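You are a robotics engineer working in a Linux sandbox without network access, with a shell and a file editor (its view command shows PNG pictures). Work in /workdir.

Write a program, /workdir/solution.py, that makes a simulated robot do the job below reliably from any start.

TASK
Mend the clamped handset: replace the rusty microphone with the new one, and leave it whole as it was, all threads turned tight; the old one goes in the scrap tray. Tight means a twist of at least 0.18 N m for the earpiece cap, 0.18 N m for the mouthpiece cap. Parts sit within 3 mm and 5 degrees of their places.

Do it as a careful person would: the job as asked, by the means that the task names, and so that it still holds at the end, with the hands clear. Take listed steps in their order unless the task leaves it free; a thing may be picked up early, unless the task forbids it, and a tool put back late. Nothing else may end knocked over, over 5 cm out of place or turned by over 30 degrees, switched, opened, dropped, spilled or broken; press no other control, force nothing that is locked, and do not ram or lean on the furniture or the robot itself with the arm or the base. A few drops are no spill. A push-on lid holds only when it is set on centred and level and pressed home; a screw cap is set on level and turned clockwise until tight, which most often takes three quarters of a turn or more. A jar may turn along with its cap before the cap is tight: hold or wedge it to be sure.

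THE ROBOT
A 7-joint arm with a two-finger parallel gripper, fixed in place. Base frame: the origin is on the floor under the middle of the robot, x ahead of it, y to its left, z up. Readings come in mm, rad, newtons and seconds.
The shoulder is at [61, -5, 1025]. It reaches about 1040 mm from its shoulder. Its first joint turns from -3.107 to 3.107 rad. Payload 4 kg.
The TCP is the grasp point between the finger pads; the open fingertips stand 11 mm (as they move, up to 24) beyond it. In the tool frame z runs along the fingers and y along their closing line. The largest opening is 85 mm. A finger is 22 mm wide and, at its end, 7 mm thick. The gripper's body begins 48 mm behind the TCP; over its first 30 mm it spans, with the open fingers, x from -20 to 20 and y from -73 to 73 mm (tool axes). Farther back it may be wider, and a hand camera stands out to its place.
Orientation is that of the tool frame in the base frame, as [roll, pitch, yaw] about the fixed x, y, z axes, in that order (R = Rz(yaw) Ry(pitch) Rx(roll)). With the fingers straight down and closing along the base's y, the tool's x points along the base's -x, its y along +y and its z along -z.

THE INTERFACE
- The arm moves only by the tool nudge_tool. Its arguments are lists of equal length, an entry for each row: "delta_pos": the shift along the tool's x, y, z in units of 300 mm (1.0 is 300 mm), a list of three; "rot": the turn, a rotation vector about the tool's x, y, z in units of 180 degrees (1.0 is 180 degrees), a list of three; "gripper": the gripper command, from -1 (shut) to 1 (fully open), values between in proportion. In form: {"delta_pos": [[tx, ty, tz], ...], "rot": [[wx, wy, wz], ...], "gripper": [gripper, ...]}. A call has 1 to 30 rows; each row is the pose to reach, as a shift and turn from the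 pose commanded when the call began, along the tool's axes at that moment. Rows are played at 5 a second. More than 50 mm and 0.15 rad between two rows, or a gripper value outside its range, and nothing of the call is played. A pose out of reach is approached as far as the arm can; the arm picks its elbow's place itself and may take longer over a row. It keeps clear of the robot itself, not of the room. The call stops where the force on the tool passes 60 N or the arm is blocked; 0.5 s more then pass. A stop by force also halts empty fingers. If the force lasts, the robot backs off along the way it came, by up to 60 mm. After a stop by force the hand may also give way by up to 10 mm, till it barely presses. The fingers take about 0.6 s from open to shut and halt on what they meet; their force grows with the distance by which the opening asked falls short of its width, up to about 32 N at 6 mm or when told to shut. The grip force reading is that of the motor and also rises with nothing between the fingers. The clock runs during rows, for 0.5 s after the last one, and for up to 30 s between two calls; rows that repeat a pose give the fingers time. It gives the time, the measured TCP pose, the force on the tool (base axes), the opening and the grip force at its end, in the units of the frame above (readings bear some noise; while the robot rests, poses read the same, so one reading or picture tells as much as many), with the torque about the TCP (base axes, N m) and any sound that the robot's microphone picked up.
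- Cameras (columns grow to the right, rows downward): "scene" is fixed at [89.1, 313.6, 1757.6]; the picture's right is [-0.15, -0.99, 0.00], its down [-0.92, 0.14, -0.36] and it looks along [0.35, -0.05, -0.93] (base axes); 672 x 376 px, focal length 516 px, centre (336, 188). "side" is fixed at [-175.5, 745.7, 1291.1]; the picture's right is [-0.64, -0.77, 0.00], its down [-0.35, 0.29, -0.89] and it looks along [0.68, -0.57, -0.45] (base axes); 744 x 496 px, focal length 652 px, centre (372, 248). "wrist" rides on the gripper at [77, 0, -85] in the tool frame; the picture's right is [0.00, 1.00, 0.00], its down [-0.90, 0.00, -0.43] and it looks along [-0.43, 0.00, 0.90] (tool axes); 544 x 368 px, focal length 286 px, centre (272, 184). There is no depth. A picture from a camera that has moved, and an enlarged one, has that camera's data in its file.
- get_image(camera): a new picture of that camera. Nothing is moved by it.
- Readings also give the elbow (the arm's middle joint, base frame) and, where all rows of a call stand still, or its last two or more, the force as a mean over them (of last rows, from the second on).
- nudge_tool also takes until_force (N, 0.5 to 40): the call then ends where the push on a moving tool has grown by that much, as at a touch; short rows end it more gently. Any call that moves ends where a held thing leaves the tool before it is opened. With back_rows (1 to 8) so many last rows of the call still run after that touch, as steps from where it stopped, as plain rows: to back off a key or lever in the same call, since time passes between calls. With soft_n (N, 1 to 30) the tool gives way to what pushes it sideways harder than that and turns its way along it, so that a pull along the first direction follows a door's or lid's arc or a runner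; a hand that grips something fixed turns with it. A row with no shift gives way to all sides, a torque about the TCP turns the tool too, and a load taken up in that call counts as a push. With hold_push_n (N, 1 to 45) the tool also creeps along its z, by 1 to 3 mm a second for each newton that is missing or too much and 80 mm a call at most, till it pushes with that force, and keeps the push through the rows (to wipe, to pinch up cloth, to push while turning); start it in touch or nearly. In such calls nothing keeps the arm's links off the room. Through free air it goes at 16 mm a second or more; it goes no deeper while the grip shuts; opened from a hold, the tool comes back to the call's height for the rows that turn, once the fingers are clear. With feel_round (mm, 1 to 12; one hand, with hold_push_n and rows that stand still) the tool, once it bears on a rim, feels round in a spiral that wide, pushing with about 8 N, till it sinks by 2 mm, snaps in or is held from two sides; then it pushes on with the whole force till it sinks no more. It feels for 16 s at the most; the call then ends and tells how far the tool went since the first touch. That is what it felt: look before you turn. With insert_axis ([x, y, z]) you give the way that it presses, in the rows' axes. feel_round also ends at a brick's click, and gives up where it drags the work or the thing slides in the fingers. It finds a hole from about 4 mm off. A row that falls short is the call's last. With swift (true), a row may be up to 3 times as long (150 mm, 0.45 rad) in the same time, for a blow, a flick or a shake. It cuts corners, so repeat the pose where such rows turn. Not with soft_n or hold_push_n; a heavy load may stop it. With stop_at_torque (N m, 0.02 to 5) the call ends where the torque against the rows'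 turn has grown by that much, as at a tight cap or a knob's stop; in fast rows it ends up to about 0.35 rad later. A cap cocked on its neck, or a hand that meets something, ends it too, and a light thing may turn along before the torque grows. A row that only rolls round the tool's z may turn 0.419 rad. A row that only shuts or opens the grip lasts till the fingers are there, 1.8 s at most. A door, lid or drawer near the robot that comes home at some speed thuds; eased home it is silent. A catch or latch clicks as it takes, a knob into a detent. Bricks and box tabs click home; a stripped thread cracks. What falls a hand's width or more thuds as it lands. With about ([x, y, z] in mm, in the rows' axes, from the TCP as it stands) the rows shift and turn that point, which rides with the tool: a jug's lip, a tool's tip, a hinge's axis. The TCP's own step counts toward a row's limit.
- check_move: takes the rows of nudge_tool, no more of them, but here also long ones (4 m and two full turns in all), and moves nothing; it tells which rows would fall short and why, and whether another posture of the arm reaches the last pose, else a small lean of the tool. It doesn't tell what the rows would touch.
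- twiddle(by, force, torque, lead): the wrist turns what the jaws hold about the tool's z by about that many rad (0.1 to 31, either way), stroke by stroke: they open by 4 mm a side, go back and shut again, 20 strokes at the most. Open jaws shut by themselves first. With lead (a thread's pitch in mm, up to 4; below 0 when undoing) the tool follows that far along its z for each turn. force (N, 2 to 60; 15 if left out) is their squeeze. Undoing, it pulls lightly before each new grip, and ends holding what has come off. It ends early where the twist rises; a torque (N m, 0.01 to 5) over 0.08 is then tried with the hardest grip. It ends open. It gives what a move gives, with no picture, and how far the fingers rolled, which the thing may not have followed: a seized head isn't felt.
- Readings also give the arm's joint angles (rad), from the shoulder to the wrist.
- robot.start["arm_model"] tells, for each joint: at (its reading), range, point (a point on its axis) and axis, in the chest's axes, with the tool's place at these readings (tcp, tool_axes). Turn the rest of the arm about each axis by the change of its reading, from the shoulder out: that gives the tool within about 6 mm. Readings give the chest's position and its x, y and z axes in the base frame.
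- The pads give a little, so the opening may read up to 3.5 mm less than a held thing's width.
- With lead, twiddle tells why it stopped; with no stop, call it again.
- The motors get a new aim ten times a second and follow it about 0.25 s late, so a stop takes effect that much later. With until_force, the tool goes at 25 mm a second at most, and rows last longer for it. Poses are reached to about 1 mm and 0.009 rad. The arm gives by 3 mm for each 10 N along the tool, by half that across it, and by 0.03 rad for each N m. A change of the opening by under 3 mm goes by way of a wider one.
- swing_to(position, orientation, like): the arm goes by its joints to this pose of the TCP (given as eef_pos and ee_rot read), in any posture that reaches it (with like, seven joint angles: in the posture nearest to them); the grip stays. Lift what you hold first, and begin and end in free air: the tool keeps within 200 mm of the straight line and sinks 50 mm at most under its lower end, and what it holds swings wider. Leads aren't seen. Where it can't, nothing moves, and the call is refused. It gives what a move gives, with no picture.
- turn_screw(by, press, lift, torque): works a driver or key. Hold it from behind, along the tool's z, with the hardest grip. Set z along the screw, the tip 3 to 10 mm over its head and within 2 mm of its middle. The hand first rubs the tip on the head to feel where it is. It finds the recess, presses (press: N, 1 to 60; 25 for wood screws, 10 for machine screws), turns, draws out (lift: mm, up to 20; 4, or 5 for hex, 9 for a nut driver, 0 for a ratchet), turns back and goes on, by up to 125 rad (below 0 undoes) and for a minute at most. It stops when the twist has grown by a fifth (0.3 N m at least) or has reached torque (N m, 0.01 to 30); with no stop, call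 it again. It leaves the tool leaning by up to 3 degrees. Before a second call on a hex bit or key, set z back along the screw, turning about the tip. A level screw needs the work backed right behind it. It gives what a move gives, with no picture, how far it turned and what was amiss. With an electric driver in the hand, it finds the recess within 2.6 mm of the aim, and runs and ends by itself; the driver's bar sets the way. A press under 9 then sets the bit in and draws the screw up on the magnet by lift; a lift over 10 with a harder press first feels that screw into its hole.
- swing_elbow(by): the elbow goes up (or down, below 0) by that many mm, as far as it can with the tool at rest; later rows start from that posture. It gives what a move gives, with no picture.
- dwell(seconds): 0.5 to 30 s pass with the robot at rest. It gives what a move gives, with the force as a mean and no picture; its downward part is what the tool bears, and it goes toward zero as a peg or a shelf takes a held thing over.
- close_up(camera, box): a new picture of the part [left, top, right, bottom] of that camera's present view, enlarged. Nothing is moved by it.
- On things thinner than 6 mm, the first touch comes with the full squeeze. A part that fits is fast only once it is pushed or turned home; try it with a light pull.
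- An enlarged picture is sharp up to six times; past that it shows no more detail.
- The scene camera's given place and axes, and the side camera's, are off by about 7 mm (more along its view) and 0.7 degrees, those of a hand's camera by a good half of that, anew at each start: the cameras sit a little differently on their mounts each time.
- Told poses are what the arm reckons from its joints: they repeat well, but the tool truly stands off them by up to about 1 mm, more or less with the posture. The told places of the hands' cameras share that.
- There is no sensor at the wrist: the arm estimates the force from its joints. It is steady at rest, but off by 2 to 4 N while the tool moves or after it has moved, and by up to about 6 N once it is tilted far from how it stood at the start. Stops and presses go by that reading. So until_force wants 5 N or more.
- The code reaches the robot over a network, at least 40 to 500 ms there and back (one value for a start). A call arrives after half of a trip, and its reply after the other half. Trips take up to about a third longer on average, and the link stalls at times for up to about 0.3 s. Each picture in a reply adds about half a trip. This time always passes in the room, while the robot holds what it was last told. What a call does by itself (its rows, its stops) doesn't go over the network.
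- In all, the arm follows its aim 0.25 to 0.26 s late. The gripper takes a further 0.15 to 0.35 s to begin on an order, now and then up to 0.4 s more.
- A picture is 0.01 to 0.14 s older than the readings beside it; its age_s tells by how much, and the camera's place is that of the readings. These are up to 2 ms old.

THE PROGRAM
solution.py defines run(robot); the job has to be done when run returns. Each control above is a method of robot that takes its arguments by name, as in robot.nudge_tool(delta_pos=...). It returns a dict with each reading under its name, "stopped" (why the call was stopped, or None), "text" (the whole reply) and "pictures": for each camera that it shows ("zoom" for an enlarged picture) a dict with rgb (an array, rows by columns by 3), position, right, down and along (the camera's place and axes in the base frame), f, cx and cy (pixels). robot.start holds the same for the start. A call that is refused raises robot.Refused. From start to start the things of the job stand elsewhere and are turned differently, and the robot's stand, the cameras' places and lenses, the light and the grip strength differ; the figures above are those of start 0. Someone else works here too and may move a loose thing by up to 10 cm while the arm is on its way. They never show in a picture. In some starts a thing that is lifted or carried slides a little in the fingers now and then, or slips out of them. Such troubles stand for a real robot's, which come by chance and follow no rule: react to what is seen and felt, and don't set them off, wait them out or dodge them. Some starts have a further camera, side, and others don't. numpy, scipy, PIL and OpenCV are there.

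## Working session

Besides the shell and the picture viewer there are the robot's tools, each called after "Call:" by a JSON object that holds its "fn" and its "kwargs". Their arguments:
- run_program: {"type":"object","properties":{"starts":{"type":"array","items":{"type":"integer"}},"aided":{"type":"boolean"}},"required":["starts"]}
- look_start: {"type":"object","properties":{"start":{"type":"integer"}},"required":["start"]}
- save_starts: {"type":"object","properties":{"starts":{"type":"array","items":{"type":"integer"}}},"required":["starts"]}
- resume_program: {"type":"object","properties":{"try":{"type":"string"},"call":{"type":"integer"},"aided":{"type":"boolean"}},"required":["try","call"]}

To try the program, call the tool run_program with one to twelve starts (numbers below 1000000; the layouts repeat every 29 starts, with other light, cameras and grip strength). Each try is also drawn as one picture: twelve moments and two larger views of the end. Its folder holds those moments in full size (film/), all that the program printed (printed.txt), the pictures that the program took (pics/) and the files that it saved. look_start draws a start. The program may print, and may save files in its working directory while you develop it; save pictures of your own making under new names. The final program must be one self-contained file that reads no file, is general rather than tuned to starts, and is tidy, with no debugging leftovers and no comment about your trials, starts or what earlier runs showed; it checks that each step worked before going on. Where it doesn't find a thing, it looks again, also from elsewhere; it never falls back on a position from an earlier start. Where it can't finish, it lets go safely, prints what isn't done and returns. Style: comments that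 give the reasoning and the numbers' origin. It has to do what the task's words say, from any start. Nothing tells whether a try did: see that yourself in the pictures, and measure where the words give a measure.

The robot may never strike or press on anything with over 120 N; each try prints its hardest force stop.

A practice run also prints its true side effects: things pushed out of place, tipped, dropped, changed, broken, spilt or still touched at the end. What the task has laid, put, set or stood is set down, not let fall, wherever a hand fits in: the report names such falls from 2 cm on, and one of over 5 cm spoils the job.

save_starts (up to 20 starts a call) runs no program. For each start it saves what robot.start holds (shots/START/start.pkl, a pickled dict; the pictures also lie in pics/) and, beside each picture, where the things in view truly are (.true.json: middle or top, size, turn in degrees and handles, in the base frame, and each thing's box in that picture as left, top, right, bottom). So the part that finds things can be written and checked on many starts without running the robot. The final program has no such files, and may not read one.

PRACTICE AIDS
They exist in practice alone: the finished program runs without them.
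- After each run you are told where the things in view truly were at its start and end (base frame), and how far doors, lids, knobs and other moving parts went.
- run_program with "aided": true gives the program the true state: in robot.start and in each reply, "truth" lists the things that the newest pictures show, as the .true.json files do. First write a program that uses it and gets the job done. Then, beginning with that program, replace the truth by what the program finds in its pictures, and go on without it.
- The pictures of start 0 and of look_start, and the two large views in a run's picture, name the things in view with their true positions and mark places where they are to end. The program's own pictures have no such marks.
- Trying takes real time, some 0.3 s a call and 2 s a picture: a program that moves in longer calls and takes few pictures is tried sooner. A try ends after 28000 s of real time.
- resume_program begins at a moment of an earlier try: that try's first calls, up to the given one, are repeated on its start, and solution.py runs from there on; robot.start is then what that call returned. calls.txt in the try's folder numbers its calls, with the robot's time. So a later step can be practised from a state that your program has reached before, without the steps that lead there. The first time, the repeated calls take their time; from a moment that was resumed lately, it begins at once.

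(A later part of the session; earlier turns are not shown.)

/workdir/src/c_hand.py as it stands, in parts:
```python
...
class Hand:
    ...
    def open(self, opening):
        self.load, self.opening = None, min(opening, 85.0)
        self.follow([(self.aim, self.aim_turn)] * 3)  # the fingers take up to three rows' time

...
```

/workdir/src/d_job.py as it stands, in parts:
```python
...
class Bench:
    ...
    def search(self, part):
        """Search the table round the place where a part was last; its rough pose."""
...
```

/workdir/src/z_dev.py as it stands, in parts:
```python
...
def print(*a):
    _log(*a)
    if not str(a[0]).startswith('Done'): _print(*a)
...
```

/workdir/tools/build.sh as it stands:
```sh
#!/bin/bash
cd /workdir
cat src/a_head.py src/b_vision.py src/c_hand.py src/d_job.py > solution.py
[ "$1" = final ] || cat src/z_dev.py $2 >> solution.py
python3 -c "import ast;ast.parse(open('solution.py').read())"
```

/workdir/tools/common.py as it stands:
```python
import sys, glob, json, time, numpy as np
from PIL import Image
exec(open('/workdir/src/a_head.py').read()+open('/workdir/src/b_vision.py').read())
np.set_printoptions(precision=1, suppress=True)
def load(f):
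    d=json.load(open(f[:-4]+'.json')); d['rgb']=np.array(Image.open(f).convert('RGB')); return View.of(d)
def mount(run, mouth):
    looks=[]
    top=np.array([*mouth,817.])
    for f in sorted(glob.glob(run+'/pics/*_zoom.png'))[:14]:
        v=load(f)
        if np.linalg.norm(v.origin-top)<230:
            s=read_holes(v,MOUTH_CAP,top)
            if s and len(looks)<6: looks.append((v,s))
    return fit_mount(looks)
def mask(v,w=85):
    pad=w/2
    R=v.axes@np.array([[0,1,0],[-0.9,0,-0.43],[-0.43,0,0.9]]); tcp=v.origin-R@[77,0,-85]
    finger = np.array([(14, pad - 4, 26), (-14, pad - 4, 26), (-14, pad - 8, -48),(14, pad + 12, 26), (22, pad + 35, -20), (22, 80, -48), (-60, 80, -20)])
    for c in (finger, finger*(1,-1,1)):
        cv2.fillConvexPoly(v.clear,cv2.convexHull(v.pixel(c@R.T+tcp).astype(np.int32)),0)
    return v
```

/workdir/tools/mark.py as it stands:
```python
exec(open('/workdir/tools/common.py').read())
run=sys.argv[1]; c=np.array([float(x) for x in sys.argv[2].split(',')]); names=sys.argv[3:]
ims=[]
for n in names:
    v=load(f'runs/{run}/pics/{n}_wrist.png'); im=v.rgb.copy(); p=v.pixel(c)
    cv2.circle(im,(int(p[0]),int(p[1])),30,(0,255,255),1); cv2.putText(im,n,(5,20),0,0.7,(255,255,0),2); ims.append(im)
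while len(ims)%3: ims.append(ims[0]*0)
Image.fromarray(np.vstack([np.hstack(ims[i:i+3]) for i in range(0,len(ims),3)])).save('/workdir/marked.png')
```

Call:
{"fn": "run_program", "kwargs": {"starts": [12,22,7,9,41,43,45,47,49,52], "aided": true}}

```text
start 12: the program ran to its end; ended at 388 s after 163 calls; force stops 0; side effects: none; picture: runs/022_start12/film.png
truly, at the start (base frame, mm): new microphone middle [418.0, 211.0, 749.0], turned -127.0 degrees; earpiece cap middle [442.0, 378.0, 802.0], turned -45.0 degrees; mouthpiece cap middle [548.0, 272.0, 803.0], turned -45.0 degrees; scrap tray top [305.0, 297.0, 744.0], turned 140.0 degrees; scrap tray middle [305.0, 297.0, 755.0], turned -40.0 degrees; blue lead middle [122.0, 533.0, 742.0]; blue plug middle [225.0, 595.0, 744.0], turned -45.0 degrees; pocket router middle [307.0, 668.0, 768.0], turned -45.0 degrees; blue plug middle [185.0, 635.0, 744.0], turned -45.0 degrees; handset leaflet middle [596.0, 544.0, 873.0], turned -58.0 degrees; travel speaker middle [232.0, 734.0, 775.0], turned -45.0 degrees; green plug middle [136.0, 684.0, 744.0], turned -45.0 degrees
truly, at the end (base frame, mm): new microphone middle [548.0, 273.0, 802.0], turned -127.0 degrees; earpiece cap middle [442.0, 378.0, 802.0], turned -53.0 degrees; mouthpiece cap middle [548.0, 272.0, 803.0], turned -5.0 degrees; rusty microphone middle [304.0, 296.0, 753.0], turned -45.0 degrees; scrap tray top [305.0, 297.0, 744.0], turned 140.0 degrees; handset leaflet middle [596.0, 544.0, 873.0], turned -58.0 degrees; scrap tray middle [305.0, 297.0, 755.0], turned -40.0 degrees; pocket router middle [307.0, 668.0, 768.0], turned -45.0 degrees; blue plug middle [225.0, 595.0, 744.0], turned -45.0 degrees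; television power button middle [690.0, 690.0, 1060.0], slid to -0.0 (shut 0.0, open 2.0); blue lead middle [122.0, 533.0, 742.0]; blue plug middle [185.0, 635.0, 744.0], turned -45.0 degrees
truly, parts that move: television power button slides from 0 (shut) to 2 (open) mm: -0 at the start, -0 to -0 on the way, -0 at the end
t=388.2 calls=163 overlook=2 find_tray=1 search:new=1 parking_spot=2 locate:mouthpiece=8 pick_up:mouthpiece=3 lower=4 locate:rusty=2 find_rust=2 pick_up:rusty=1 locate:new=2 pick_up:new=1 search:mouthpiece=1 tighten:mouthpiece=1 tighten:earpiece=1 locate:earpiece=2

start 22: the program ran to its end; ended at 427 s after 185 calls; force stops 0; side effects: none; picture: runs/022_start22/film.png
truly, at the start (base frame, mm): new microphone middle [492.0, 377.0, 749.0], turned 25.0 degrees; earpiece cap middle [407.0, 343.0, 802.0], turned -45.0 degrees; mouthpiece cap middle [513.0, 237.0, 803.0], turned -45.0 degrees; scrap tray top [317.0, 195.0, 744.0], turned 130.0 degrees; scrap tray middle [317.0, 195.0, 755.0], turned -50.0 degrees; handset leaflet middle [634.0, 492.0, 873.0], turned -35.0 degrees
truly, at the end (base frame, mm): new microphone middle [512.0, 237.0, 802.0], turned 10.0 degrees; earpiece cap middle [407.0, 343.0, 802.0], turned -51.0 degrees; mouthpiece cap middle [513.0, 237.0, 803.0], turned 11.0 degrees; rusty microphone middle [317.0, 195.0, 753.0], turned -45.0 degrees; scrap tray top [317.0, 195.0, 744.0], turned 130.0 degrees; scrap tray middle [317.0, 195.0, 755.0], turned -50.0 degrees; handset leaflet middle [634.0, 492.0, 873.0], turned -35.0 degrees; pocket router middle [272.0, 632.0, 768.0], turned -45.0 degrees; blue plug middle [189.0, 560.0, 744.0], turned -45.0 degrees; television power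 button middle [655.0, 654.0, 1060.0], slid to -0.0 (shut 0.0, open 2.0); blue lead middle [87.0, 497.0, 742.0]; blue plug middle [150.0, 599.0, 744.0], turned -45.0 degrees
truly, parts that move: television power button slides from 0 (shut) to 2 (open) mm: -0 at the start, -0 to -0 on the way, -0 at the end
t=427.1 calls=185 overlook=3 find_tray=1 search:new=1 parking_spot=2 locate:mouthpiece=7 pick_up:mouthpiece=2 lower=4 locate:rusty=2 find_rust=2 pick_up:rusty=1 locate:new=2 pick_up:new=1 tighten:mouthpiece=1 tighten:earpiece=1 locate:earpiece=2

start 7: the program ran to its end; ended at 347 s after 152 calls; force stops 0; side effects: none; picture: runs/022_start7/film.png
truly, at the start (base frame, mm): new microphone middle [435.0, 106.0, 749.0], turned 169.0 degrees; earpiece cap middle [371.0, 449.0, 802.0], turned -45.0 degrees; mouthpiece cap middle [477.0, 343.0, 803.0], turned -45.0 degrees; scrap tray top [287.0, 309.0, 744.0], turned 180.0 degrees; scrap tray middle [287.0, 309.0, 755.0], turned 0.0 degrees; handset leaflet middle [507.0, 599.0, 873.0], turned -32.0 degrees
truly, at the end (base frame, mm): new microphone middle [477.0, 343.0, 802.0], turned -170.0 degrees; earpiece cap middle [371.0, 449.0, 802.0], turned -54.0 degrees; mouthpiece cap middle [477.0, 343.0, 803.0], turned -13.0 degrees; rusty microphone middle [286.0, 310.0, 753.0], turned -45.0 degrees; scrap tray top [287.0, 309.0, 744.0], turned 180.0 degrees; handset leaflet middle [507.0, 599.0, 873.0], turned -32.0 degrees; scrap tray middle [287.0, 309.0, 755.0], turned 0.0 degrees; pocket router middle [236.0, 738.0, 768.0], turned -45.0 degrees; blue plug middle [154.0, 666.0, 744.0], turned -45.0 degrees; television power button middle [619.0, 761.0, 1060.0], slid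 to -0.0 (shut 0.0, open 2.0); blue lead middle [52.0, 603.0, 742.0]; blue plug middle [114.0, 706.0, 744.0], turned -45.0 degrees
truly, parts that move: television power button slides from 0 (shut) to 2 (open) mm: -0 at the start, -0 to -0 on the way, -0 at the end
t=347.2 calls=152 overlook=2 find_tray=1 search:new=1 parking_spot=2 locate:mouthpiece=7 pick_up:mouthpiece=2 lower=4 locate:rusty=2 find_rust=2 pick_up:rusty=1 locate:new=2 pick_up:new=1 tighten:mouthpiece=1 tighten:earpiece=1 locate:earpiece=2

start 9: the program ran to its end; ended at 402 s after 179 calls; force stops 0; side effects: none; picture: runs/022_start9/film.png
truly, at the start (base frame, mm): new microphone middle [335.0, 156.0, 749.0], turned 22.0 degrees; earpiece cap middle [407.0, 343.0, 802.0], turned -45.0 degrees; mouthpiece cap middle [513.0, 237.0, 803.0], turned -45.0 degrees; scrap tray top [227.0, 334.0, 744.0], turned 131.0 degrees; scrap tray middle [227.0, 334.0, 755.0], turned -49.0 degrees; handset leaflet middle [603.0, 488.0, 873.0], turned -53.0 degrees; blue plug middle [189.0, 560.0, 744.0], turned -45.0 degrees
truly, at the end (base frame, mm): new microphone middle [513.0, 237.0, 802.0], turned 16.0 degrees; earpiece cap middle [407.0, 343.0, 802.0], turned -49.0 degrees; mouthpiece cap middle [513.0, 237.0, 803.0], turned 10.0 degrees; rusty microphone middle [227.0, 333.0, 753.0], turned -41.0 degrees; scrap tray top [227.0, 334.0, 744.0], turned 131.0 degrees; handset leaflet middle [603.0, 488.0, 873.0], turned -53.0 degrees; scrap tray middle [227.0, 334.0, 755.0], turned -49.0 degrees; pocket router middle [272.0, 632.0, 768.0], turned -45.0 degrees; blue plug middle [189.0, 560.0, 744.0], turned -45.0 degrees; television power button middle [655.0,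 654.0, 1060.0], slid to -0.0 (shut 0.0, open 2.0); blue lead middle [87.0, 497.0, 742.0]; blue plug middle [150.0, 599.0, 744.0], turned -45.0 degrees
truly, parts that move: television power button slides from 0 (shut) to 2 (open) mm: -0 at the start, -0 to -0 on the way, -0 at the end
the rusty microphone slipped out of the fingers; looking for it
t=401.5 calls=179 overlook=5 find_tray=1 search:new=2 parking_spot=2 locate:mouthpiece=7 pick_up:mouthpiece=2 lower=4 locate:rusty=3 find_rust=3 pick_up:rusty=2 locate:new=3 pick_up:new=2 tighten:mouthpiece=1 tighten:earpiece=1 locate:earpiece=2

start 41: the program ran to its end; ended at 390 s after 164 calls; force stops 0; side effects: none; picture: runs/022_start41/film.png
truly, at the start (base frame, mm): new microphone middle [418.0, 211.0, 749.0], turned -127.0 degrees; earpiece cap middle [442.0, 378.0, 802.0], turned -45.0 degrees; mouthpiece cap middle [548.0, 272.0, 803.0], turned -45.0 degrees; scrap tray top [305.0, 297.0, 744.0], turned 140.0 degrees; scrap tray middle [305.0, 297.0, 755.0], turned -40.0 degrees; handset leaflet middle [596.0, 544.0, 873.0], turned -58.0 degrees; blue plug middle [225.0, 595.0, 744.0], turned -45.0 degrees; blue lead middle [122.0, 533.0, 742.0]
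truly, at the end (base frame, mm): new microphone middle [548.0, 272.0, 802.0], turned -127.0 degrees; earpiece cap middle [442.0, 378.0, 802.0], turned -46.0 degrees; mouthpiece cap middle [548.0, 272.0, 803.0], turned 1.0 degrees; rusty microphone middle [304.0, 296.0, 753.0], turned -45.0 degrees; scrap tray top [305.0, 297.0, 744.0], turned 140.0 degrees; handset leaflet middle [596.0, 544.0, 873.0], turned -58.0 degrees; scrap tray middle [305.0, 297.0, 755.0], turned -40.0 degrees; pocket router middle [307.0, 668.0, 768.0], turned -45.0 degrees; blue plug middle [225.0, 595.0, 744.0], turned -45.0 degrees; television power button middle [690.0, 690.0, 1060.0], slid to -0.0 (shut 0.0, open 2.0); blue lead middle [122.0, 533.0, 742.0]; blue plug middle [185.0, 635.0, 744.0], turned -45.0 degrees
truly, parts that move: television power button slides from 0 (shut) to 2 (open) mm: -0 at the start, -0 to -0 on the way, -0 at the end
t=390.0 calls=164 overlook=2 find_tray=1 search:new=1 parking_spot=2 locate:mouthpiece=8 pick_up:mouthpiece=3 lower=4 locate:rusty=2 find_rust=2 pick_up:rusty=1 locate:new=2 pick_up:new=1 search:mouthpiece=1 tighten:mouthpiece=1 tighten:earpiece=1 locate:earpiece=2

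start 43: the program ran to its end; ended at 392 s after 162 calls; force stops 0; side effects: none; picture: runs/022_start43/film.png
truly, at the start (base frame, mm): new microphone middle [627.0, 334.0, 749.0], turned 3.0 degrees; earpiece cap middle [442.0, 520.0, 802.0], turned -45.0 degrees; mouthpiece cap middle [548.0, 414.0, 803.0], turned -45.0 degrees; scrap tray top [363.0, 401.0, 744.0], turned -17.0 degrees
truly, at the end (base frame, mm): new microphone middle [548.0, 413.0, 802.0], turned 12.0 degrees; earpiece cap middle [442.0, 520.0, 802.0], turned -52.0 degrees; mouthpiece cap middle [548.0, 414.0, 803.0], turned 11.0 degrees; rusty microphone middle [364.0, 402.0, 753.0], turned -45.0 degrees; scrap tray top [363.0, 401.0, 744.0], turned -17.0 degrees; scrap tray middle [363.0, 401.0, 755.0], turned 163.0 degrees; handset leaflet middle [674.0, 637.0, 873.0], turned -35.0 degrees; pocket router middle [307.0, 809.0, 768.0], turned -45.0 degrees; blue plug middle [225.0, 737.0, 744.0], turned -45.0 degrees; television power button middle [690.0, 831.0, 1060.0], slid to -0.0 (shut 0.0, open 2.0); blue lead middle [122.0, 674.0, 742.0]; blue plug middle [185.0, 776.0, 744.0], turned -45.0 degrees
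truly, parts that move: television power button slides from 0 (shut) to 2 (open) mm: -0 at the start, -0 to -0 on the way, -0 at the end
t=391.6 calls=162 overlook=2 find_tray=1 search:new=1 parking_spot=2 locate:mouthpiece=8 pick_up:mouthpiece=3 lower=4 locate:rusty=2 find_rust=2 pick_up:rusty=1 locate:new=2 pick_up:new=1 search:mouthpiece=1 tighten:mouthpiece=1 tighten:earpiece=1 locate:earpiece=2

start 45: the program ran to its end; ended at 357 s after 150 calls; force stops 0; side effects: none; picture: runs/022_start45/film.png
truly, at the start (base frame, mm): new microphone middle [345.0, 282.0, 749.0], turned 148.0 degrees; earpiece cap middle [407.0, 484.0, 802.0], turned -45.0 degrees; mouthpiece cap middle [513.0, 378.0, 803.0], turned -45.0 degrees; scrap tray top [273.0, 443.0, 744.0], turned 109.0 degrees; scrap tray middle [273.0, 443.0, 755.0], turned -71.0 degrees
truly, at the end (base frame, mm): new microphone middle [513.0, 379.0, 802.0], turned 145.0 degrees; earpiece cap middle [407.0, 484.0, 802.0], turned -55.0 degrees; mouthpiece cap middle [513.0, 378.0, 803.0], turned 20.0 degrees; rusty microphone middle [273.0, 442.0, 753.0], turned -45.0 degrees; scrap tray top [273.0, 443.0, 744.0], turned 109.0 degrees; scrap tray middle [273.0, 443.0, 755.0], turned -71.0 degrees; handset leaflet middle [675.0, 608.0, 873.0], turned -41.0 degrees; pocket router middle [272.0, 774.0, 768.0], turned -45.0 degrees; blue plug middle [189.0, 701.0, 744.0], turned -45.0 degrees; television power button middle [655.0, 796.0, 1060.0], slid to -0.0 (shut 0.0, open 2.0); blue lead middle [87.0, 639.0, 742.0]; blue plug middle [150.0, 741.0, 744.0], turned -45.0 degrees
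truly, parts that move: television power button slides from 0 (shut) to 2 (open) mm: -0 at the start, -0 to -0 on the way, -0 at the end
t=356.6 calls=150 overlook=3 find_tray=1 search:new=1 parking_spot=2 locate:mouthpiece=7 pick_up:mouthpiece=2 lower=4 locate:rusty=2 find_rust=2 pick_up:rusty=1 locate:new=2 pick_up:new=1 tighten:mouthpiece=1 tighten:earpiece=1 locate:earpiece=2

start 47: the program ran to its end; ended at 331 s after 146 calls; force stops 0; side effects: none; picture: runs/022_start47/film.png
truly, at the start (base frame, mm): new microphone middle [568.0, 290.0, 749.0], turned -169.0 degrees; earpiece cap middle [407.0, 484.0, 802.0], turned -45.0 degrees; mouthpiece cap middle [513.0, 378.0, 803.0], turned -45.0 degrees; scrap tray top [348.0, 351.0, 744.0], turned -80.0 degrees; scrap tray middle [348.0, 351.0, 755.0], turned 100.0 degrees; handset leaflet middle [609.0, 560.0, 873.0], turned -62.0 degrees
truly, at the end (base frame, mm): new microphone middle [512.0, 378.0, 802.0], turned -160.0 degrees; earpiece cap middle [407.0, 484.0, 802.0], turned -55.0 degrees; mouthpiece cap middle [513.0, 378.0, 803.0], turned 18.0 degrees; rusty microphone middle [349.0, 351.0, 753.0], turned -45.0 degrees; scrap tray top [348.0, 351.0, 744.0], turned -80.0 degrees; handset leaflet middle [609.0, 560.0, 873.0], turned -62.0 degrees; scrap tray middle [348.0, 351.0, 755.0], turned 100.0 degrees; pocket router middle [272.0, 774.0, 768.0], turned -45.0 degrees; blue plug middle [189.0, 701.0, 744.0], turned -45.0 degrees; blue lead middle [87.0, 639.0, 742.0]; blue plug middle [150.0, 741.0, 744.0], turned -45.0 degrees
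t=331.1 calls=146 overlook=2 find_tray=1 search:new=1 parking_spot=2 locate:mouthpiece=7 pick_up:mouthpiece=2 lower=4 locate:rusty=2 find_rust=2 pick_up:rusty=1 locate:new=2 pick_up:new=1 tighten:mouthpiece=1 tighten:earpiece=1 locate:earpiece=2

start 49: the program ran to its end; ended at 345 s after 161 calls; force stops 0; side effects: none; picture: runs/022_start49/film.png
truly, at the start (base frame, mm): new microphone middle [656.0, 268.0, 749.0], turned -104.0 degrees; earpiece cap middle [477.0, 484.0, 802.0], turned -45.0 degrees; mouthpiece cap middle [583.0, 378.0, 803.0], turned -45.0 degrees; scrap tray top [419.0, 311.0, 744.0], turned 129.0 degrees; blue lead middle [158.0, 639.0, 742.0]; blue plug middle [260.0, 701.0, 744.0], turned -45.0 degrees; green lead middle [70.0, 727.0, 742.0]; scrap tray middle [419.0, 311.0, 755.0], turned -51.0 degrees
truly, at the end (base frame, mm): new microphone middle [584.0, 379.0, 802.0], turned -96.0 degrees; earpiece cap middle [477.0, 484.0, 802.0], turned -52.0 degrees; mouthpiece cap middle [583.0, 378.0, 803.0], turned 15.0 degrees; rusty microphone middle [419.0, 311.0, 753.0], turned -45.0 degrees; scrap tray top [419.0, 311.0, 744.0], turned 129.0 degrees; scrap tray middle [419.0, 311.0, 755.0], turned -51.0 degrees; handset leaflet middle [729.0, 649.0, 873.0], turned -41.0 degrees; pocket router middle [342.0, 774.0, 768.0], turned -45.0 degrees; blue plug middle [260.0, 701.0, 744.0], turned -45.0 degrees; blue lead middle [158.0, 639.0, 742.0]; blue plug middle [220.0, 741.0, 744.0], turned -45.0 degrees
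t=345.1 calls=161 overlook=2 find_tray=1 search:new=2 parking_spot=2 locate:mouthpiece=7 pick_up:mouthpiece=2 lower=4 locate:rusty=2 find_rust=2 pick_up:rusty=1 locate:new=3 pick_up:new=2 tighten:mouthpiece=1 tighten:earpiece=1 locate:earpiece=2

start 52: the program ran to its end; ended at 327 s after 152 calls; force stops 0; side effects: none; picture: runs/022_start52/film.png
truly, at the start (base frame, mm): new microphone middle [341.0, 449.0, 749.0], turned 115.0 degrees; earpiece cap middle [477.0, 414.0, 802.0], turned -45.0 degrees; mouthpiece cap middle [583.0, 308.0, 803.0], turned -45.0 degrees; scrap tray top [521.0, 167.0, 744.0], turned -59.0 degrees; blue lead middle [158.0, 568.0, 742.0]; blue plug middle [260.0, 631.0, 744.0], turned -45.0 degrees; blue plug middle [220.0, 670.0, 744.0], turned -45.0 degrees; pocket router middle [342.0, 703.0, 768.0], turned -45.0 degrees; scrap tray middle [521.0, 167.0, 755.0], turned 121.0 degrees
truly, at the end (base frame, mm): new microphone middle [584.0, 308.0, 802.0], turned 90.0 degrees; earpiece cap middle [477.0, 414.0, 802.0], turned -49.0 degrees; mouthpiece cap middle [583.0, 308.0, 803.0], turned -17.0 degrees; rusty microphone middle [522.0, 168.0, 753.0], turned -45.0 degrees; scrap tray top [521.0, 167.0, 744.0], turned -59.0 degrees; handset leaflet middle [704.0, 568.0, 873.0], turned -39.0 degrees; scrap tray middle [521.0, 167.0, 755.0], turned 121.0 degrees; pocket router middle [342.0, 703.0, 768.0], turned -45.0 degrees; blue plug middle [260.0, 631.0, 744.0], turned -45.0 degrees; blue lead middle [158.0, 568.0, 742.0]; blue plug middle [220.0, 670.0, 744.0], turned -45.0 degrees
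t=326.8 calls=152 overlook=2 find_tray=1 search:new=1 parking_spot=2 locate:mouthpiece=7 pick_up:mouthpiece=2 lower=4 locate:rusty=2 find_rust=2 pick_up:rusty=1 locate:new=2 pick_up:new=1 tighten:mouthpiece=1 tighten:earpiece=1 locate:earpiece=2
```

```bash
cd /workdir && grep -h "heard" runs/02*/log.txt | grep TEXT | sort | uniq -c; sed -i 's/^SEED = .*/SEED = 3/' src/z_drop.py && tools/build.sh dev src/z_drop.py
```

```text
      3       TEXT heard: thud
```

Call:
{"fn": "run_program", "kwargs": {"starts": [12,16,18,20,23,4], "aided": true}}

```text
start 12: the program ran to its end; ended at 200 s after 77 calls; force stops 0; side effects: hs mic old on the floor; hs mic old was dropped, not set down; picture: runs/023_start12/film.png
truly, at the start (base frame, mm): new microphone middle [418.0, 211.0, 749.0], turned -127.0 degrees; earpiece cap middle [442.0, 378.0, 802.0], turned -45.0 degrees; mouthpiece cap middle [548.0, 272.0, 803.0], turned -45.0 degrees; scrap tray top [305.0, 297.0, 744.0], turned 140.0 degrees; scrap tray middle [305.0, 297.0, 755.0], turned -40.0 degrees; blue lead middle [122.0, 533.0, 742.0]; blue plug middle [225.0, 595.0, 744.0], turned -45.0 degrees; pocket router middle [307.0, 668.0, 768.0], turned -45.0 degrees; blue plug middle [185.0, 635.0, 744.0], turned -45.0 degrees; handset leaflet middle [596.0, 544.0, 873.0], turned -58.0 degrees; travel speaker middle [232.0, 734.0, 775.0], turned -45.0 degrees; green plug middle [136.0, 684.0, 744.0], turned -45.0 degrees
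truly, at the end (base frame, mm): new microphone middle [418.0, 211.0, 749.0], turned -127.0 degrees; earpiece cap middle [442.0, 378.0, 802.0], turned -45.0 degrees; mouthpiece cap middle [557.0, 182.0, 754.0], turned 36.0 degrees; rusty microphone middle [797.0, -889.0, 18.0], turned 9.0 degrees; scrap tray top [305.0, 297.0, 744.0], turned 140.0 degrees
truly, parts that move: television power button slides from 0 (shut) to 2 (open) mm: -0 at the start, -0 to -0 on the way, -0 at the end
DROP mouthpiece cap 0.4 [553.8 215.  866.7]
the mouthpiece cap slipped out of the fingers; looking for it
DROP rusty microphone 0.07 [528.8 271.9 867.1]
the rusty microphone slipped out of the fingers; looking for it
Stopped: the rusty microphone was not found. Not done: put the rusty microphone in the scrap tray; seat the new microphone; screw the mouthpiece cap on tight; make sure that the earpiece cap is tight
t=199.8 calls=77 overlook=9 find_tray=1 search:new=1 parking_spot=2 locate:mouthpiece=2 pick_up:mouthpiece=1 locate:rusty=2 find_rust=2 pick_up:rusty=1

start 16: the program ran to its end; ended at 212 s after 161 calls; force stops 0; side effects: hs mouth cap on the floor; picture: runs/023_start16/film.png
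truly, at the start (base frame, mm): new microphone middle [345.0, 282.0, 749.0], turned 148.0 degrees; earpiece cap middle [407.0, 484.0, 802.0], turned -45.0 degrees; mouthpiece cap middle [513.0, 378.0, 803.0], turned -45.0 degrees; scrap tray top [273.0, 443.0, 744.0], turned 109.0 degrees; scrap tray middle [273.0, 443.0, 755.0], turned -71.0 degrees; handset leaflet middle [675.0, 608.0, 873.0], turned -41.0 degrees
truly, at the end (base frame, mm): new microphone middle [345.0, 282.0, 749.0], turned 148.0 degrees; earpiece cap middle [407.0, 484.0, 802.0], turned -45.0 degrees; mouthpiece cap middle [899.0, -23.0, 14.0], turned 37.0 degrees; rusty microphone middle [513.0, 378.0, 802.0], turned -45.0 degrees; scrap tray top [273.0, 443.0, 744.0], turned 109.0 degrees; handset leaflet middle [675.0, 608.0, 873.0], turned -41.0 degrees; scrap tray middle [273.0, 443.0, 755.0], turned -71.0 degrees; pocket router middle [272.0, 774.0, 768.0], turned -45.0 degrees; blue plug middle [189.0, 701.0, 744.0], turned -45.0 degrees
DROP mouthpiece cap 0.41 [492.7 326.2 867.4]
the mouthpiece cap slipped out of the fingers; looking for it
Stopped: the mouthpiece cap was not found. Not done: take off the mouthpiece cap; put the rusty microphone in the scrap tray; seat the new microphone; screw the mouthpiece cap on tight; make sure that the earpiece cap is tight
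t=212.0 calls=161 overlook=9 find_tray=1 search:new=1 parking_spot=2 locate:mouthpiece=2 pick_up:mouthpiece=1 search:mouthpiece=1 examine:mouthpiece=3

start 18: the program ran to its end; ended at 682 s after 383 calls; force stops 0; side effects: none; picture: runs/023_start18/film.png
truly, at the start (base frame, mm): new microphone middle [568.0, 290.0, 749.0], turned -169.0 degrees; earpiece cap middle [407.0, 484.0, 802.0], turned -45.0 degrees; mouthpiece cap middle [513.0, 378.0, 803.0], turned -45.0 degrees; scrap tray top [348.0, 351.0, 744.0], turned -80.0 degrees; scrap tray middle [348.0, 351.0, 755.0], turned 100.0 degrees
truly, at the end (base frame, mm): new microphone middle [513.0, 378.0, 802.0], turned -172.0 degrees; earpiece cap middle [407.0, 484.0, 802.0], turned -51.0 degrees; mouthpiece cap middle [513.0, 378.0, 803.0], turned 32.0 degrees; rusty microphone middle [346.0, 347.0, 762.0], turned -175.0 degrees; scrap tray top [335.0, 345.0, 744.0], turned -86.0 degrees; handset leaflet middle [609.0, 560.0, 873.0], turned -62.0 degrees; scrap tray middle [335.0, 345.0, 755.0], turned 94.0 degrees; pocket router middle [272.0, 774.0, 768.0], turned -45.0 degrees; blue plug middle [189.0, 701.0, 744.0], turned -45.0 degrees; blue lead middle [87.0, 639.0, 742.0]; blue plug middle [150.0, 741.0, 744.0], turned -45.0 degrees
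DROP mouthpiece cap 0.27 [500.1 338.9 866.8]
the mouthpiece cap slipped out of the fingers; looking for it
DROP rusty microphone 0.66 [381.6 354.6 866.2]
the rusty microphone slipped out of the fingers; looking for it
DROP new microphone 0.8 [520.4 348.7 866.1]
the new microphone slipped out of the fingers; looking for it
DROP mouthpiece cap 0.79 [442.3 410.  867.5]
the mouthpiece cap slipped out of the fingers; looking for it
t=681.8 calls=383 overlook=12 find_tray=1 search:new=2 parking_spot=2 locate:mouthpiece=9 pick_up:mouthpiece=4 search:mouthpiece=2 examine:mouthpiece=2 turning_spot:mouthpiece=1 lower=4 quarter_turn:mouthpiece=2 locate:rusty=6 find_rust=7 pick_up:rusty=5 locate:new=4 pick_up:new=3 tighten:mouthpiece=1 tighten:earpiece=1 locate:earpiece=2

start 20: the program ran to its end; ended at 201 s after 156 calls; force stops 0; side effects: hs mouth cap on the floor; picture: runs/023_start20/film.png
truly, at the start (base frame, mm): new microphone middle [656.0, 268.0, 749.0], turned -104.0 degrees; earpiece cap middle [477.0, 484.0, 802.0], turned -45.0 degrees; mouthpiece cap middle [583.0, 378.0, 803.0], turned -45.0 degrees; scrap tray top [419.0, 311.0, 744.0], turned 129.0 degrees; scrap tray middle [419.0, 311.0, 755.0], turned -51.0 degrees
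truly, at the end (base frame, mm): new microphone middle [656.0, 268.0, 749.0], turned -104.0 degrees; earpiece cap middle [477.0, 484.0, 802.0], turned -45.0 degrees; mouthpiece cap middle [776.0, -497.0, 14.0], turned -8.0 degrees; rusty microphone middle [583.0, 378.0, 802.0], turned -45.0 degrees; scrap tray top [419.0, 311.0, 744.0], turned 129.0 degrees; scrap tray middle [419.0, 311.0, 755.0], turned -51.0 degrees; handset leaflet middle [729.0, 649.0, 873.0], turned -41.0 degrees; pocket router middle [342.0, 774.0, 768.0], turned -45.0 degrees; blue plug middle [260.0, 701.0, 744.0], turned -45.0 degrees; blue lead middle [158.0, 639.0, 742.0]; blue plug middle [220.0, 741.0, 744.0], turned -45.0 degrees; travel speaker middle [267.0, 840.0, 775.0], turned -45.0 degrees
DROP mouthpiece cap 0.06 [580.5 369.6 865.3]
the mouthpiece cap slipped out of the fingers; looking for it
Stopped: the mouthpiece cap was not found. Not done: take off the mouthpiece cap; put the rusty microphone in the scrap tray; seat the new microphone; screw the mouthpiece cap on tight; make sure that the earpiece cap is tight
t=200.6 calls=156 overlook=9 find_tray=1 search:new=1 parking_spot=2 locate:mouthpiece=2 pick_up:mouthpiece=1 search:mouthpiece=1 examine:mouthpiece=2

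start 23: the program ran to its end; ended at 206 s after 75 calls; force stops 0; side effects: none; picture: runs/023_start23/film.png
truly, at the start (base frame, mm): new microphone middle [341.0, 449.0, 749.0], turned 115.0 degrees; earpiece cap middle [477.0, 414.0, 802.0], turned -45.0 degrees; mouthpiece cap middle [583.0, 308.0, 803.0], turned -45.0 degrees; scrap tray top [521.0, 167.0, 744.0], turned -59.0 degrees; scrap tray middle [521.0, 167.0, 755.0], turned 121.0 degrees
truly, at the end (base frame, mm): new microphone middle [341.0, 449.0, 749.0], turned 115.0 degrees; earpiece cap middle [477.0, 414.0, 802.0], turned -45.0 degrees; mouthpiece cap middle [437.0, 270.0, 754.0], turned 44.0 degrees; rusty microphone middle [575.0, 293.0, 809.0], turned -49.0 degrees; scrap tray top [521.0, 167.0, 744.0], turned -59.0 degrees; scrap tray middle [521.0, 167.0, 755.0], turned 121.0 degrees
truly, parts that move: television power button slides from 0 (shut) to 2 (open) mm: -0 at the start, -0 to -0 on the way, -0 at the end
DROP mouthpiece cap 1.0 [433.4 276.4 867.2]
the mouthpiece cap slipped out of the fingers; looking for it
DROP rusty microphone 0.08 [575.5 293.9 867.6]
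the rusty microphone slipped out of the fingers; looking for it
Stopped: the rusty microphone was not found. Not done: put the rusty microphone in the scrap tray; seat the new microphone; screw the mouthpiece cap on tight; make sure that the earpiece cap is tight
t=206.3 calls=75 overlook=9 find_tray=1 search:new=1 parking_spot=2 locate:mouthpiece=2 pick_up:mouthpiece=1 locate:rusty=2 find_rust=2 pick_up:rusty=1

start 4: the program ran to its end; ended at 816 s after 631 calls; force stops 0; side effects: none; picture: runs/023_start4/film.png
truly, at the start (base frame, mm): new microphone middle [515.0, 336.0, 749.0], turned 129.0 degrees; earpiece cap middle [407.0, 343.0, 802.0], turned -45.0 degrees; mouthpiece cap middle [513.0, 237.0, 803.0], turned -45.0 degrees; scrap tray top [281.0, 262.0, 744.0], turned 162.0 degrees; scrap tray middle [281.0, 262.0, 755.0], turned -18.0 degrees
truly, at the end (base frame, mm): new microphone middle [513.0, 237.0, 802.0], turned 140.0 degrees; earpiece cap middle [407.0, 343.0, 802.0], turned -46.0 degrees; mouthpiece cap middle [513.0, 237.0, 803.0], turned -99.0 degrees; rusty microphone middle [281.0, 263.0, 753.0], turned -164.0 degrees; scrap tray top [281.0, 262.0, 744.0], turned 162.0 degrees; handset leaflet middle [597.0, 464.0, 873.0], turned -48.0 degrees; scrap tray middle [281.0, 262.0, 755.0], turned -18.0 degrees; pocket router middle [272.0, 632.0, 768.0], turned -45.0 degrees; blue plug middle [189.0, 560.0, 744.0], turned -45.0 degrees; television power button middle [655.0, 654.0, 1060.0], slid to -0.0 (shut 0.0, open 2.0); blue lead middle [87.0, 497.0, 742.0]; blue plug middle [150.0, 599.0, 744.0], turned -45.0 degrees
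truly, parts that move: television power button slides from 0 (shut) to 2 (open) mm: -0 at the start, -0 to -0 on the way, -0 at the end
DROP mouthpiece cap 0.52 [465.8 189.8 868.4]
the mouthpiece cap slipped out of the fingers; looking for it
DROP rusty microphone 0.67 [352.7 228.5 868.7]
the rusty microphone slipped out of the fingers; looking for it
DROP new microphone 0.94 [511.4 241.3 869.1]
the new microphone slipped out of the fingers; looking for it
DROP mouthpiece cap 0.51 [491.5 137.9 867.9]
the mouthpiece cap slipped out of the fingers; looking for it
t=815.8 calls=631 overlook=24 find_tray=1 search:new=2 parking_spot=2 locate:mouthpiece=9 pick_up:mouthpiece=4 search:mouthpiece=1 examine:mouthpiece=2 turning_spot:mouthpiece=1 lower=5 quarter_turn:mouthpiece=2 locate:rusty=3 find_rust=4 pick_up:rusty=2 locate:new=4 pick_up:new=3 examine:new=2 turning_spot:new=1 quarter_turn:new=2 tighten:mouthpiece=1 tighten:earpiece=1 locate:earpiece=2
```

```bash
cd /workdir && awk '/DROP rusty/{f=1} /Done: put the rusty/{f=0} f' runs/023_start18/log.txt | grep -E "TRUE (rusty|scrap)|^  < (pick_up|find_rust|lower)|until_force" | cut -c1-140 | head -40; echo; awk '/DROP rusty/{f=1} f' runs/023_start23/log.txt | grep -E "TRUE rusty|get_image" | head -5; ls runs/023_start23/pics | grep wrist.png | tail -8 | tr '\n' ' '; python3 tools/mark.py 023_start23 575,293,812 $(ls runs/023_start23/pics | grep wrist.png | tail -8 | head -3 | cut -c1-3)
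```

```text
      TRUE rusty microphone [445.0, 346.0, 758.0] -144.0 90
  < find_rust (array([451.7 , 344.7 , 758.21]), array([0., 0., 1.]))
  < find_rust (array([447.7 , 340.7 , 758.21]), array([0., 0., 1.]))
   #238 nudge t401.6 p[448.7, 341.7, 771.8] y0.653 w58.0 g0.1 Fz0.3 Tz0.01 j7 0.082 {'until_force': 6.0}  
      TRUE rusty microphone [448.0, 342.0, 758.0] -143.0 90
  < pick_up:rusty True
      TRUE rusty microphone [299.0, 343.0, 854.0] -175.0 90
      TRUE rusty microphone [339.0, 347.0, 854.0] -175.0 90
      TRUE rusty microphone [339.0, 347.0, 791.0] -175.0 90
   #246 nudge t415.9 p[337.3, 346.6, 774.4] y0.085 w18.0 g24.4 Fz0.6 Tz0.08 j7 -0.52 {'until_force': 6.0} stopped in row 14: the force on th
      TRUE rusty microphone [338.0, 347.0, 762.0] -175.0 90
   #247 nudge t417.2 p[337.5, 346.7, 774.4] y0.085 w18.0 g25.1 Fz0.2 Tz0.07 j7 -0.52 {'until_force': 6.0} stopped in row 3: the force on the
  < lower -0.2983051825045777
      TRUE rusty microphone [347.0, 348.0, 762.0] -175.0 90
  < find_rust (array([343.15, 352.61, 762.21]), array([0., 0., 1.]))

   #60 get_image {'camera': 'wrist'}
   #62 get_image {'camera': 'wrist'}
   #64 get_image {'camera': 'wrist'}
   #66 get_image {'camera': 'wrist'}
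   #68 get_image {'camera': 'wrist'}
074_wrist.png 076_wrist.png 078_wrist.png 081_wrist.png 083_wrist.png 085_wrist.png 088_wrist.png 090_wrist.png 
```

View /workdir/marked.png

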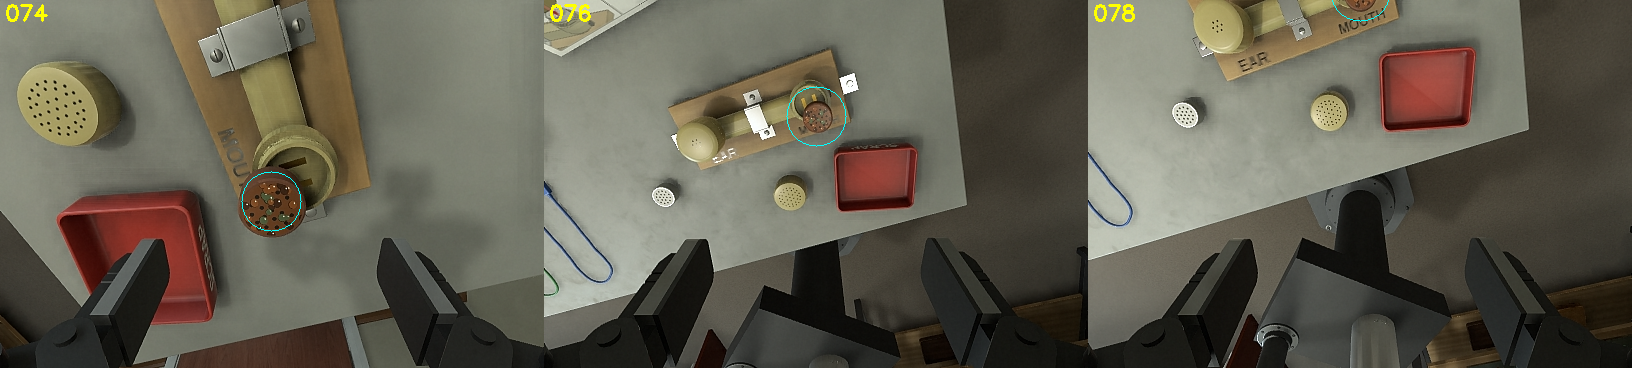

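```bash
cd /workdir && awk '/Done: take off/{f=1} /DROP rusty/{f=0} f' runs/023_start18/log.txt | cut -c1-165 | head -64
```

```text
Done: take off the mouthpiece cap
  > locate:rusty
   #182 nudge t305.7 p[514.2, 378.5, 865.2] y-1.008 w66.5 g0.2 Fz-0.5 Tz-0.03 j7 -1.393   
  > find_rust
   #183 get_image {'camera': 'wrist'}
  < find_rust (array([512.72, 378.16, 811.21]), array([0., 0., 1.]))
  < locate:rusty (array([512.72, 378.16, 811.21]), array([0., 0., 1.]))
   #184 get_image {'camera': 'wrist'}
  > pick_up:rusty
   #185 nudge t310.1 p[514.3, 378.9, 842.1] y0.175 w58.3 g0.0 Fz0.1 Tz-0.1 j7 -0.335   
   #186 nudge t311.9 p[513.8, 378.6, 824.2] y0.175 w58.3 g0.1 Fz0.1 Tz-0.07 j7 -0.33 {'until_force': 6.0}  
   #187 nudge t313.1 p[514.0, 378.8, 826.2] y0.175 w58.3 g0.0 Fz-0.9 Tz-0.2 j7 -0.332   
   #188 nudge t315.5 p[514.0, 378.8, 826.0] y0.175 w36.0 g24.6 Fz-0.7 Tz-0.22 j7 -0.332   
      TRUE rusty microphone [513.0, 379.0, 802.0] -45.0 0
   #189 nudge t317.3 p[514.2, 379.1, 842.2] y0.175 w36.0 g24.6 Fz-1.4 Tz-0.15 j7 -0.337 {'until_force': 6.0}  
      TRUE rusty microphone [513.0, 379.0, 818.0] -45.0 0
   #190 nudge t319.5 p[514.2, 379.2, 842.4] y0.175 w49.6 g0.1 Fz-1.0 Tz-0.14 j7 -0.337   
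      TRUE rusty microphone [513.0, 378.0, 802.0] -41.0 0
   #191 nudge t320.9 p[514.4, 379.6, 864.7] y0.175 w49.6 g0.1 Fz-1.0 Tz0.03 j7 -0.346   
  < pick_up:rusty False
  > locate:rusty
   #192 nudge t324.2 p[514.2, 379.9, 865.0] y-0.934 w49.6 g0.1 Fz0.5 Tz0.02 j7 -1.33   
  > find_rust
   #193 get_image {'camera': 'wrist'}
  < find_rust (array([512.72, 378.16, 811.21]), array([0., 0., 1.]))
  < locate:rusty (array([512.72, 378.16, 811.21]), array([0., 0., 1.]))
   #194 get_image {'camera': 'wrist'}
  > pick_up:rusty
   #195 nudge t328.5 p[513.9, 379.3, 842.3] y0.176 w57.6 g0.0 Fz-0.8 Tz0.11 j7 -0.333   
   #196 nudge t330.3 p[513.5, 378.7, 824.0] y0.176 w57.6 g0.1 Fz0.3 Tz0.07 j7 -0.328 {'until_force': 6.0}  
   #197 nudge t331.4 p[513.8, 378.7, 826.6] y0.176 w57.6 g0.1 Fz-0.1 Tz0.04 j7 -0.33   
   #198 nudge t333.3 p[513.8, 378.6, 826.4] y0.176 w36.0 g24.8 Fz0.2 Tz0.03 j7 -0.33   
      TRUE rusty microphone [513.0, 379.0, 802.0] -41.0 0
   #199 nudge t335.1 p[514.1, 379.0, 842.1] y0.176 w36.0 g24.5 Fz-1.6 Tz-0.07 j7 -0.335 {'until_force': 6.0}  
      TRUE rusty microphone [513.0, 379.0, 818.0] -41.0 0
   #200 nudge t336.8 p[514.1, 379.0, 842.1] y0.176 w50.4 g0.1 Fz-1.4 Tz-0.06 j7 -0.335   
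      TRUE rusty microphone [512.0, 378.0, 802.0] -42.0 0
   #201 nudge t338.2 p[514.1, 379.2, 864.2] y0.176 w50.4 g0.1 Fz-1.6 Tz-0.11 j7 -0.344   
  < pick_up:rusty False
  > locate:rusty
   #202 nudge t341.6 p[513.9, 379.3, 865.2] y-0.934 w50.4 g0.1 Fz-0.4 Tz0.08 j7 -1.328   
  > find_rust
   #203 get_image {'camera': 'wrist'}
  < find_rust (array([512.72, 378.16, 811.21]), array([0., 0., 1.]))
  < locate:rusty (array([512.72, 378.16, 811.21]), array([0., 0., 1.]))
   #204 get_image {'camera': 'wrist'}
  > pick_up:rusty
   #205 nudge t345.8 p[513.8, 378.2, 842.3] y0.176 w58.3 g0.1 Fz-0.1 Tz-0.02 j7 -0.328   
   #206 nudge t347.5 p[513.4, 379.1, 824.2] y0.176 w58.3 g0.1 Fz-0.3 Tz-0.02 j7 -0.326 {'until_force': 6.0}  
   #207 nudge t348.6 p[513.5, 379.4, 826.4] y0.176 w58.3 g0.0 Fz-0.9 Tz-0.02 j7 -0.326   
   #208 nudge t350.4 p[513.6, 379.1, 826.5] y0.176 w36.0 g24.4 Fz-0.9 Tz-0.01 j7 -0.328   
      TRUE rusty microphone [513.0, 379.0, 802.0] -42.0 0
   #209 nudge t352.2 p[514.0, 379.1, 842.1] y0.176 w36.0 g24.8 Fz-0.4 Tz-0.06 j7 -0.332 {'until_force': 6.0}  
      TRUE rusty microphone [513.0, 379.0, 818.0] -42.0 0
   #210 nudge t353.9 p[513.8, 379.2, 842.1] y0.176 w50.9 g0.0 Fz0.0 Tz-0.03 j7 -0.333   
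      TRUE rusty microphone [513.0, 378.0, 802.0] -43.0 0
   #211 nudge t355.3 p[513.7, 378.7, 864.5] y0.176 w50.4 g0.0 Fz-1.7 Tz-0.06 j7 -0.34   
  < pick_up:rusty False
  > locate:rusty
   #212 nudge t358.6 p[514.5, 379.4, 864.9] y-0.932 w50.4 g0.1 Fz-0.5 Tz0.1 j7 -1.319   
  > find_rust
   #213 get_image {'camera': 'wrist'}
  < find_rust (array([512.72, 378.16, 811.21]), array([0., 0., 1.]))
  < locate:rusty (array([512.72, 378.16, 811.21]), array([0., 0., 1.]))
```

```bash
cd /workdir && python3 - <<'E'
import re,glob,numpy as np
d=[]
for f in glob.glob('runs/01[5-9]*/log.txt')+glob.glob('runs/02*/log.txt'):
    L=[l for l in open(f) if re.match(r'   #\d+ (nudge|twidd)',l)]
    z=lambda l:float(re.search(r'p\[[-\d.]+, [-\d.]+, ([\d.]+)',l)[1])
    for a,b in zip(L,L[1:]):
        if 'until_force' in b and 'stopped' not in b and 8<z(b)-z(a)<22: d.append((round(z(b)-z(a),1),f[5:16],b.split()[0]))
d.sort(); v=np.array([x[0] for x in d]); print(len(v),np.percentile(v,[0,1,5,50,95,100]),d[:5])
E
grep -l "pick_up:rusty False" runs/01[5-9]*/log.txt runs/02*/log.txt
```

```text
112 [15.3   15.4   15.655 16.3   17.    17.2  ] [(15.3, '018_start13', '#59'), (15.4, '022_start47', '#59'), (15.4, '023_start18', '#39'), (15.6, '015_start13', '#59'), (15.6, '020_start2/', '#47')]
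runs/020_start28/log.txt
runs/023_start18/log.txt
```

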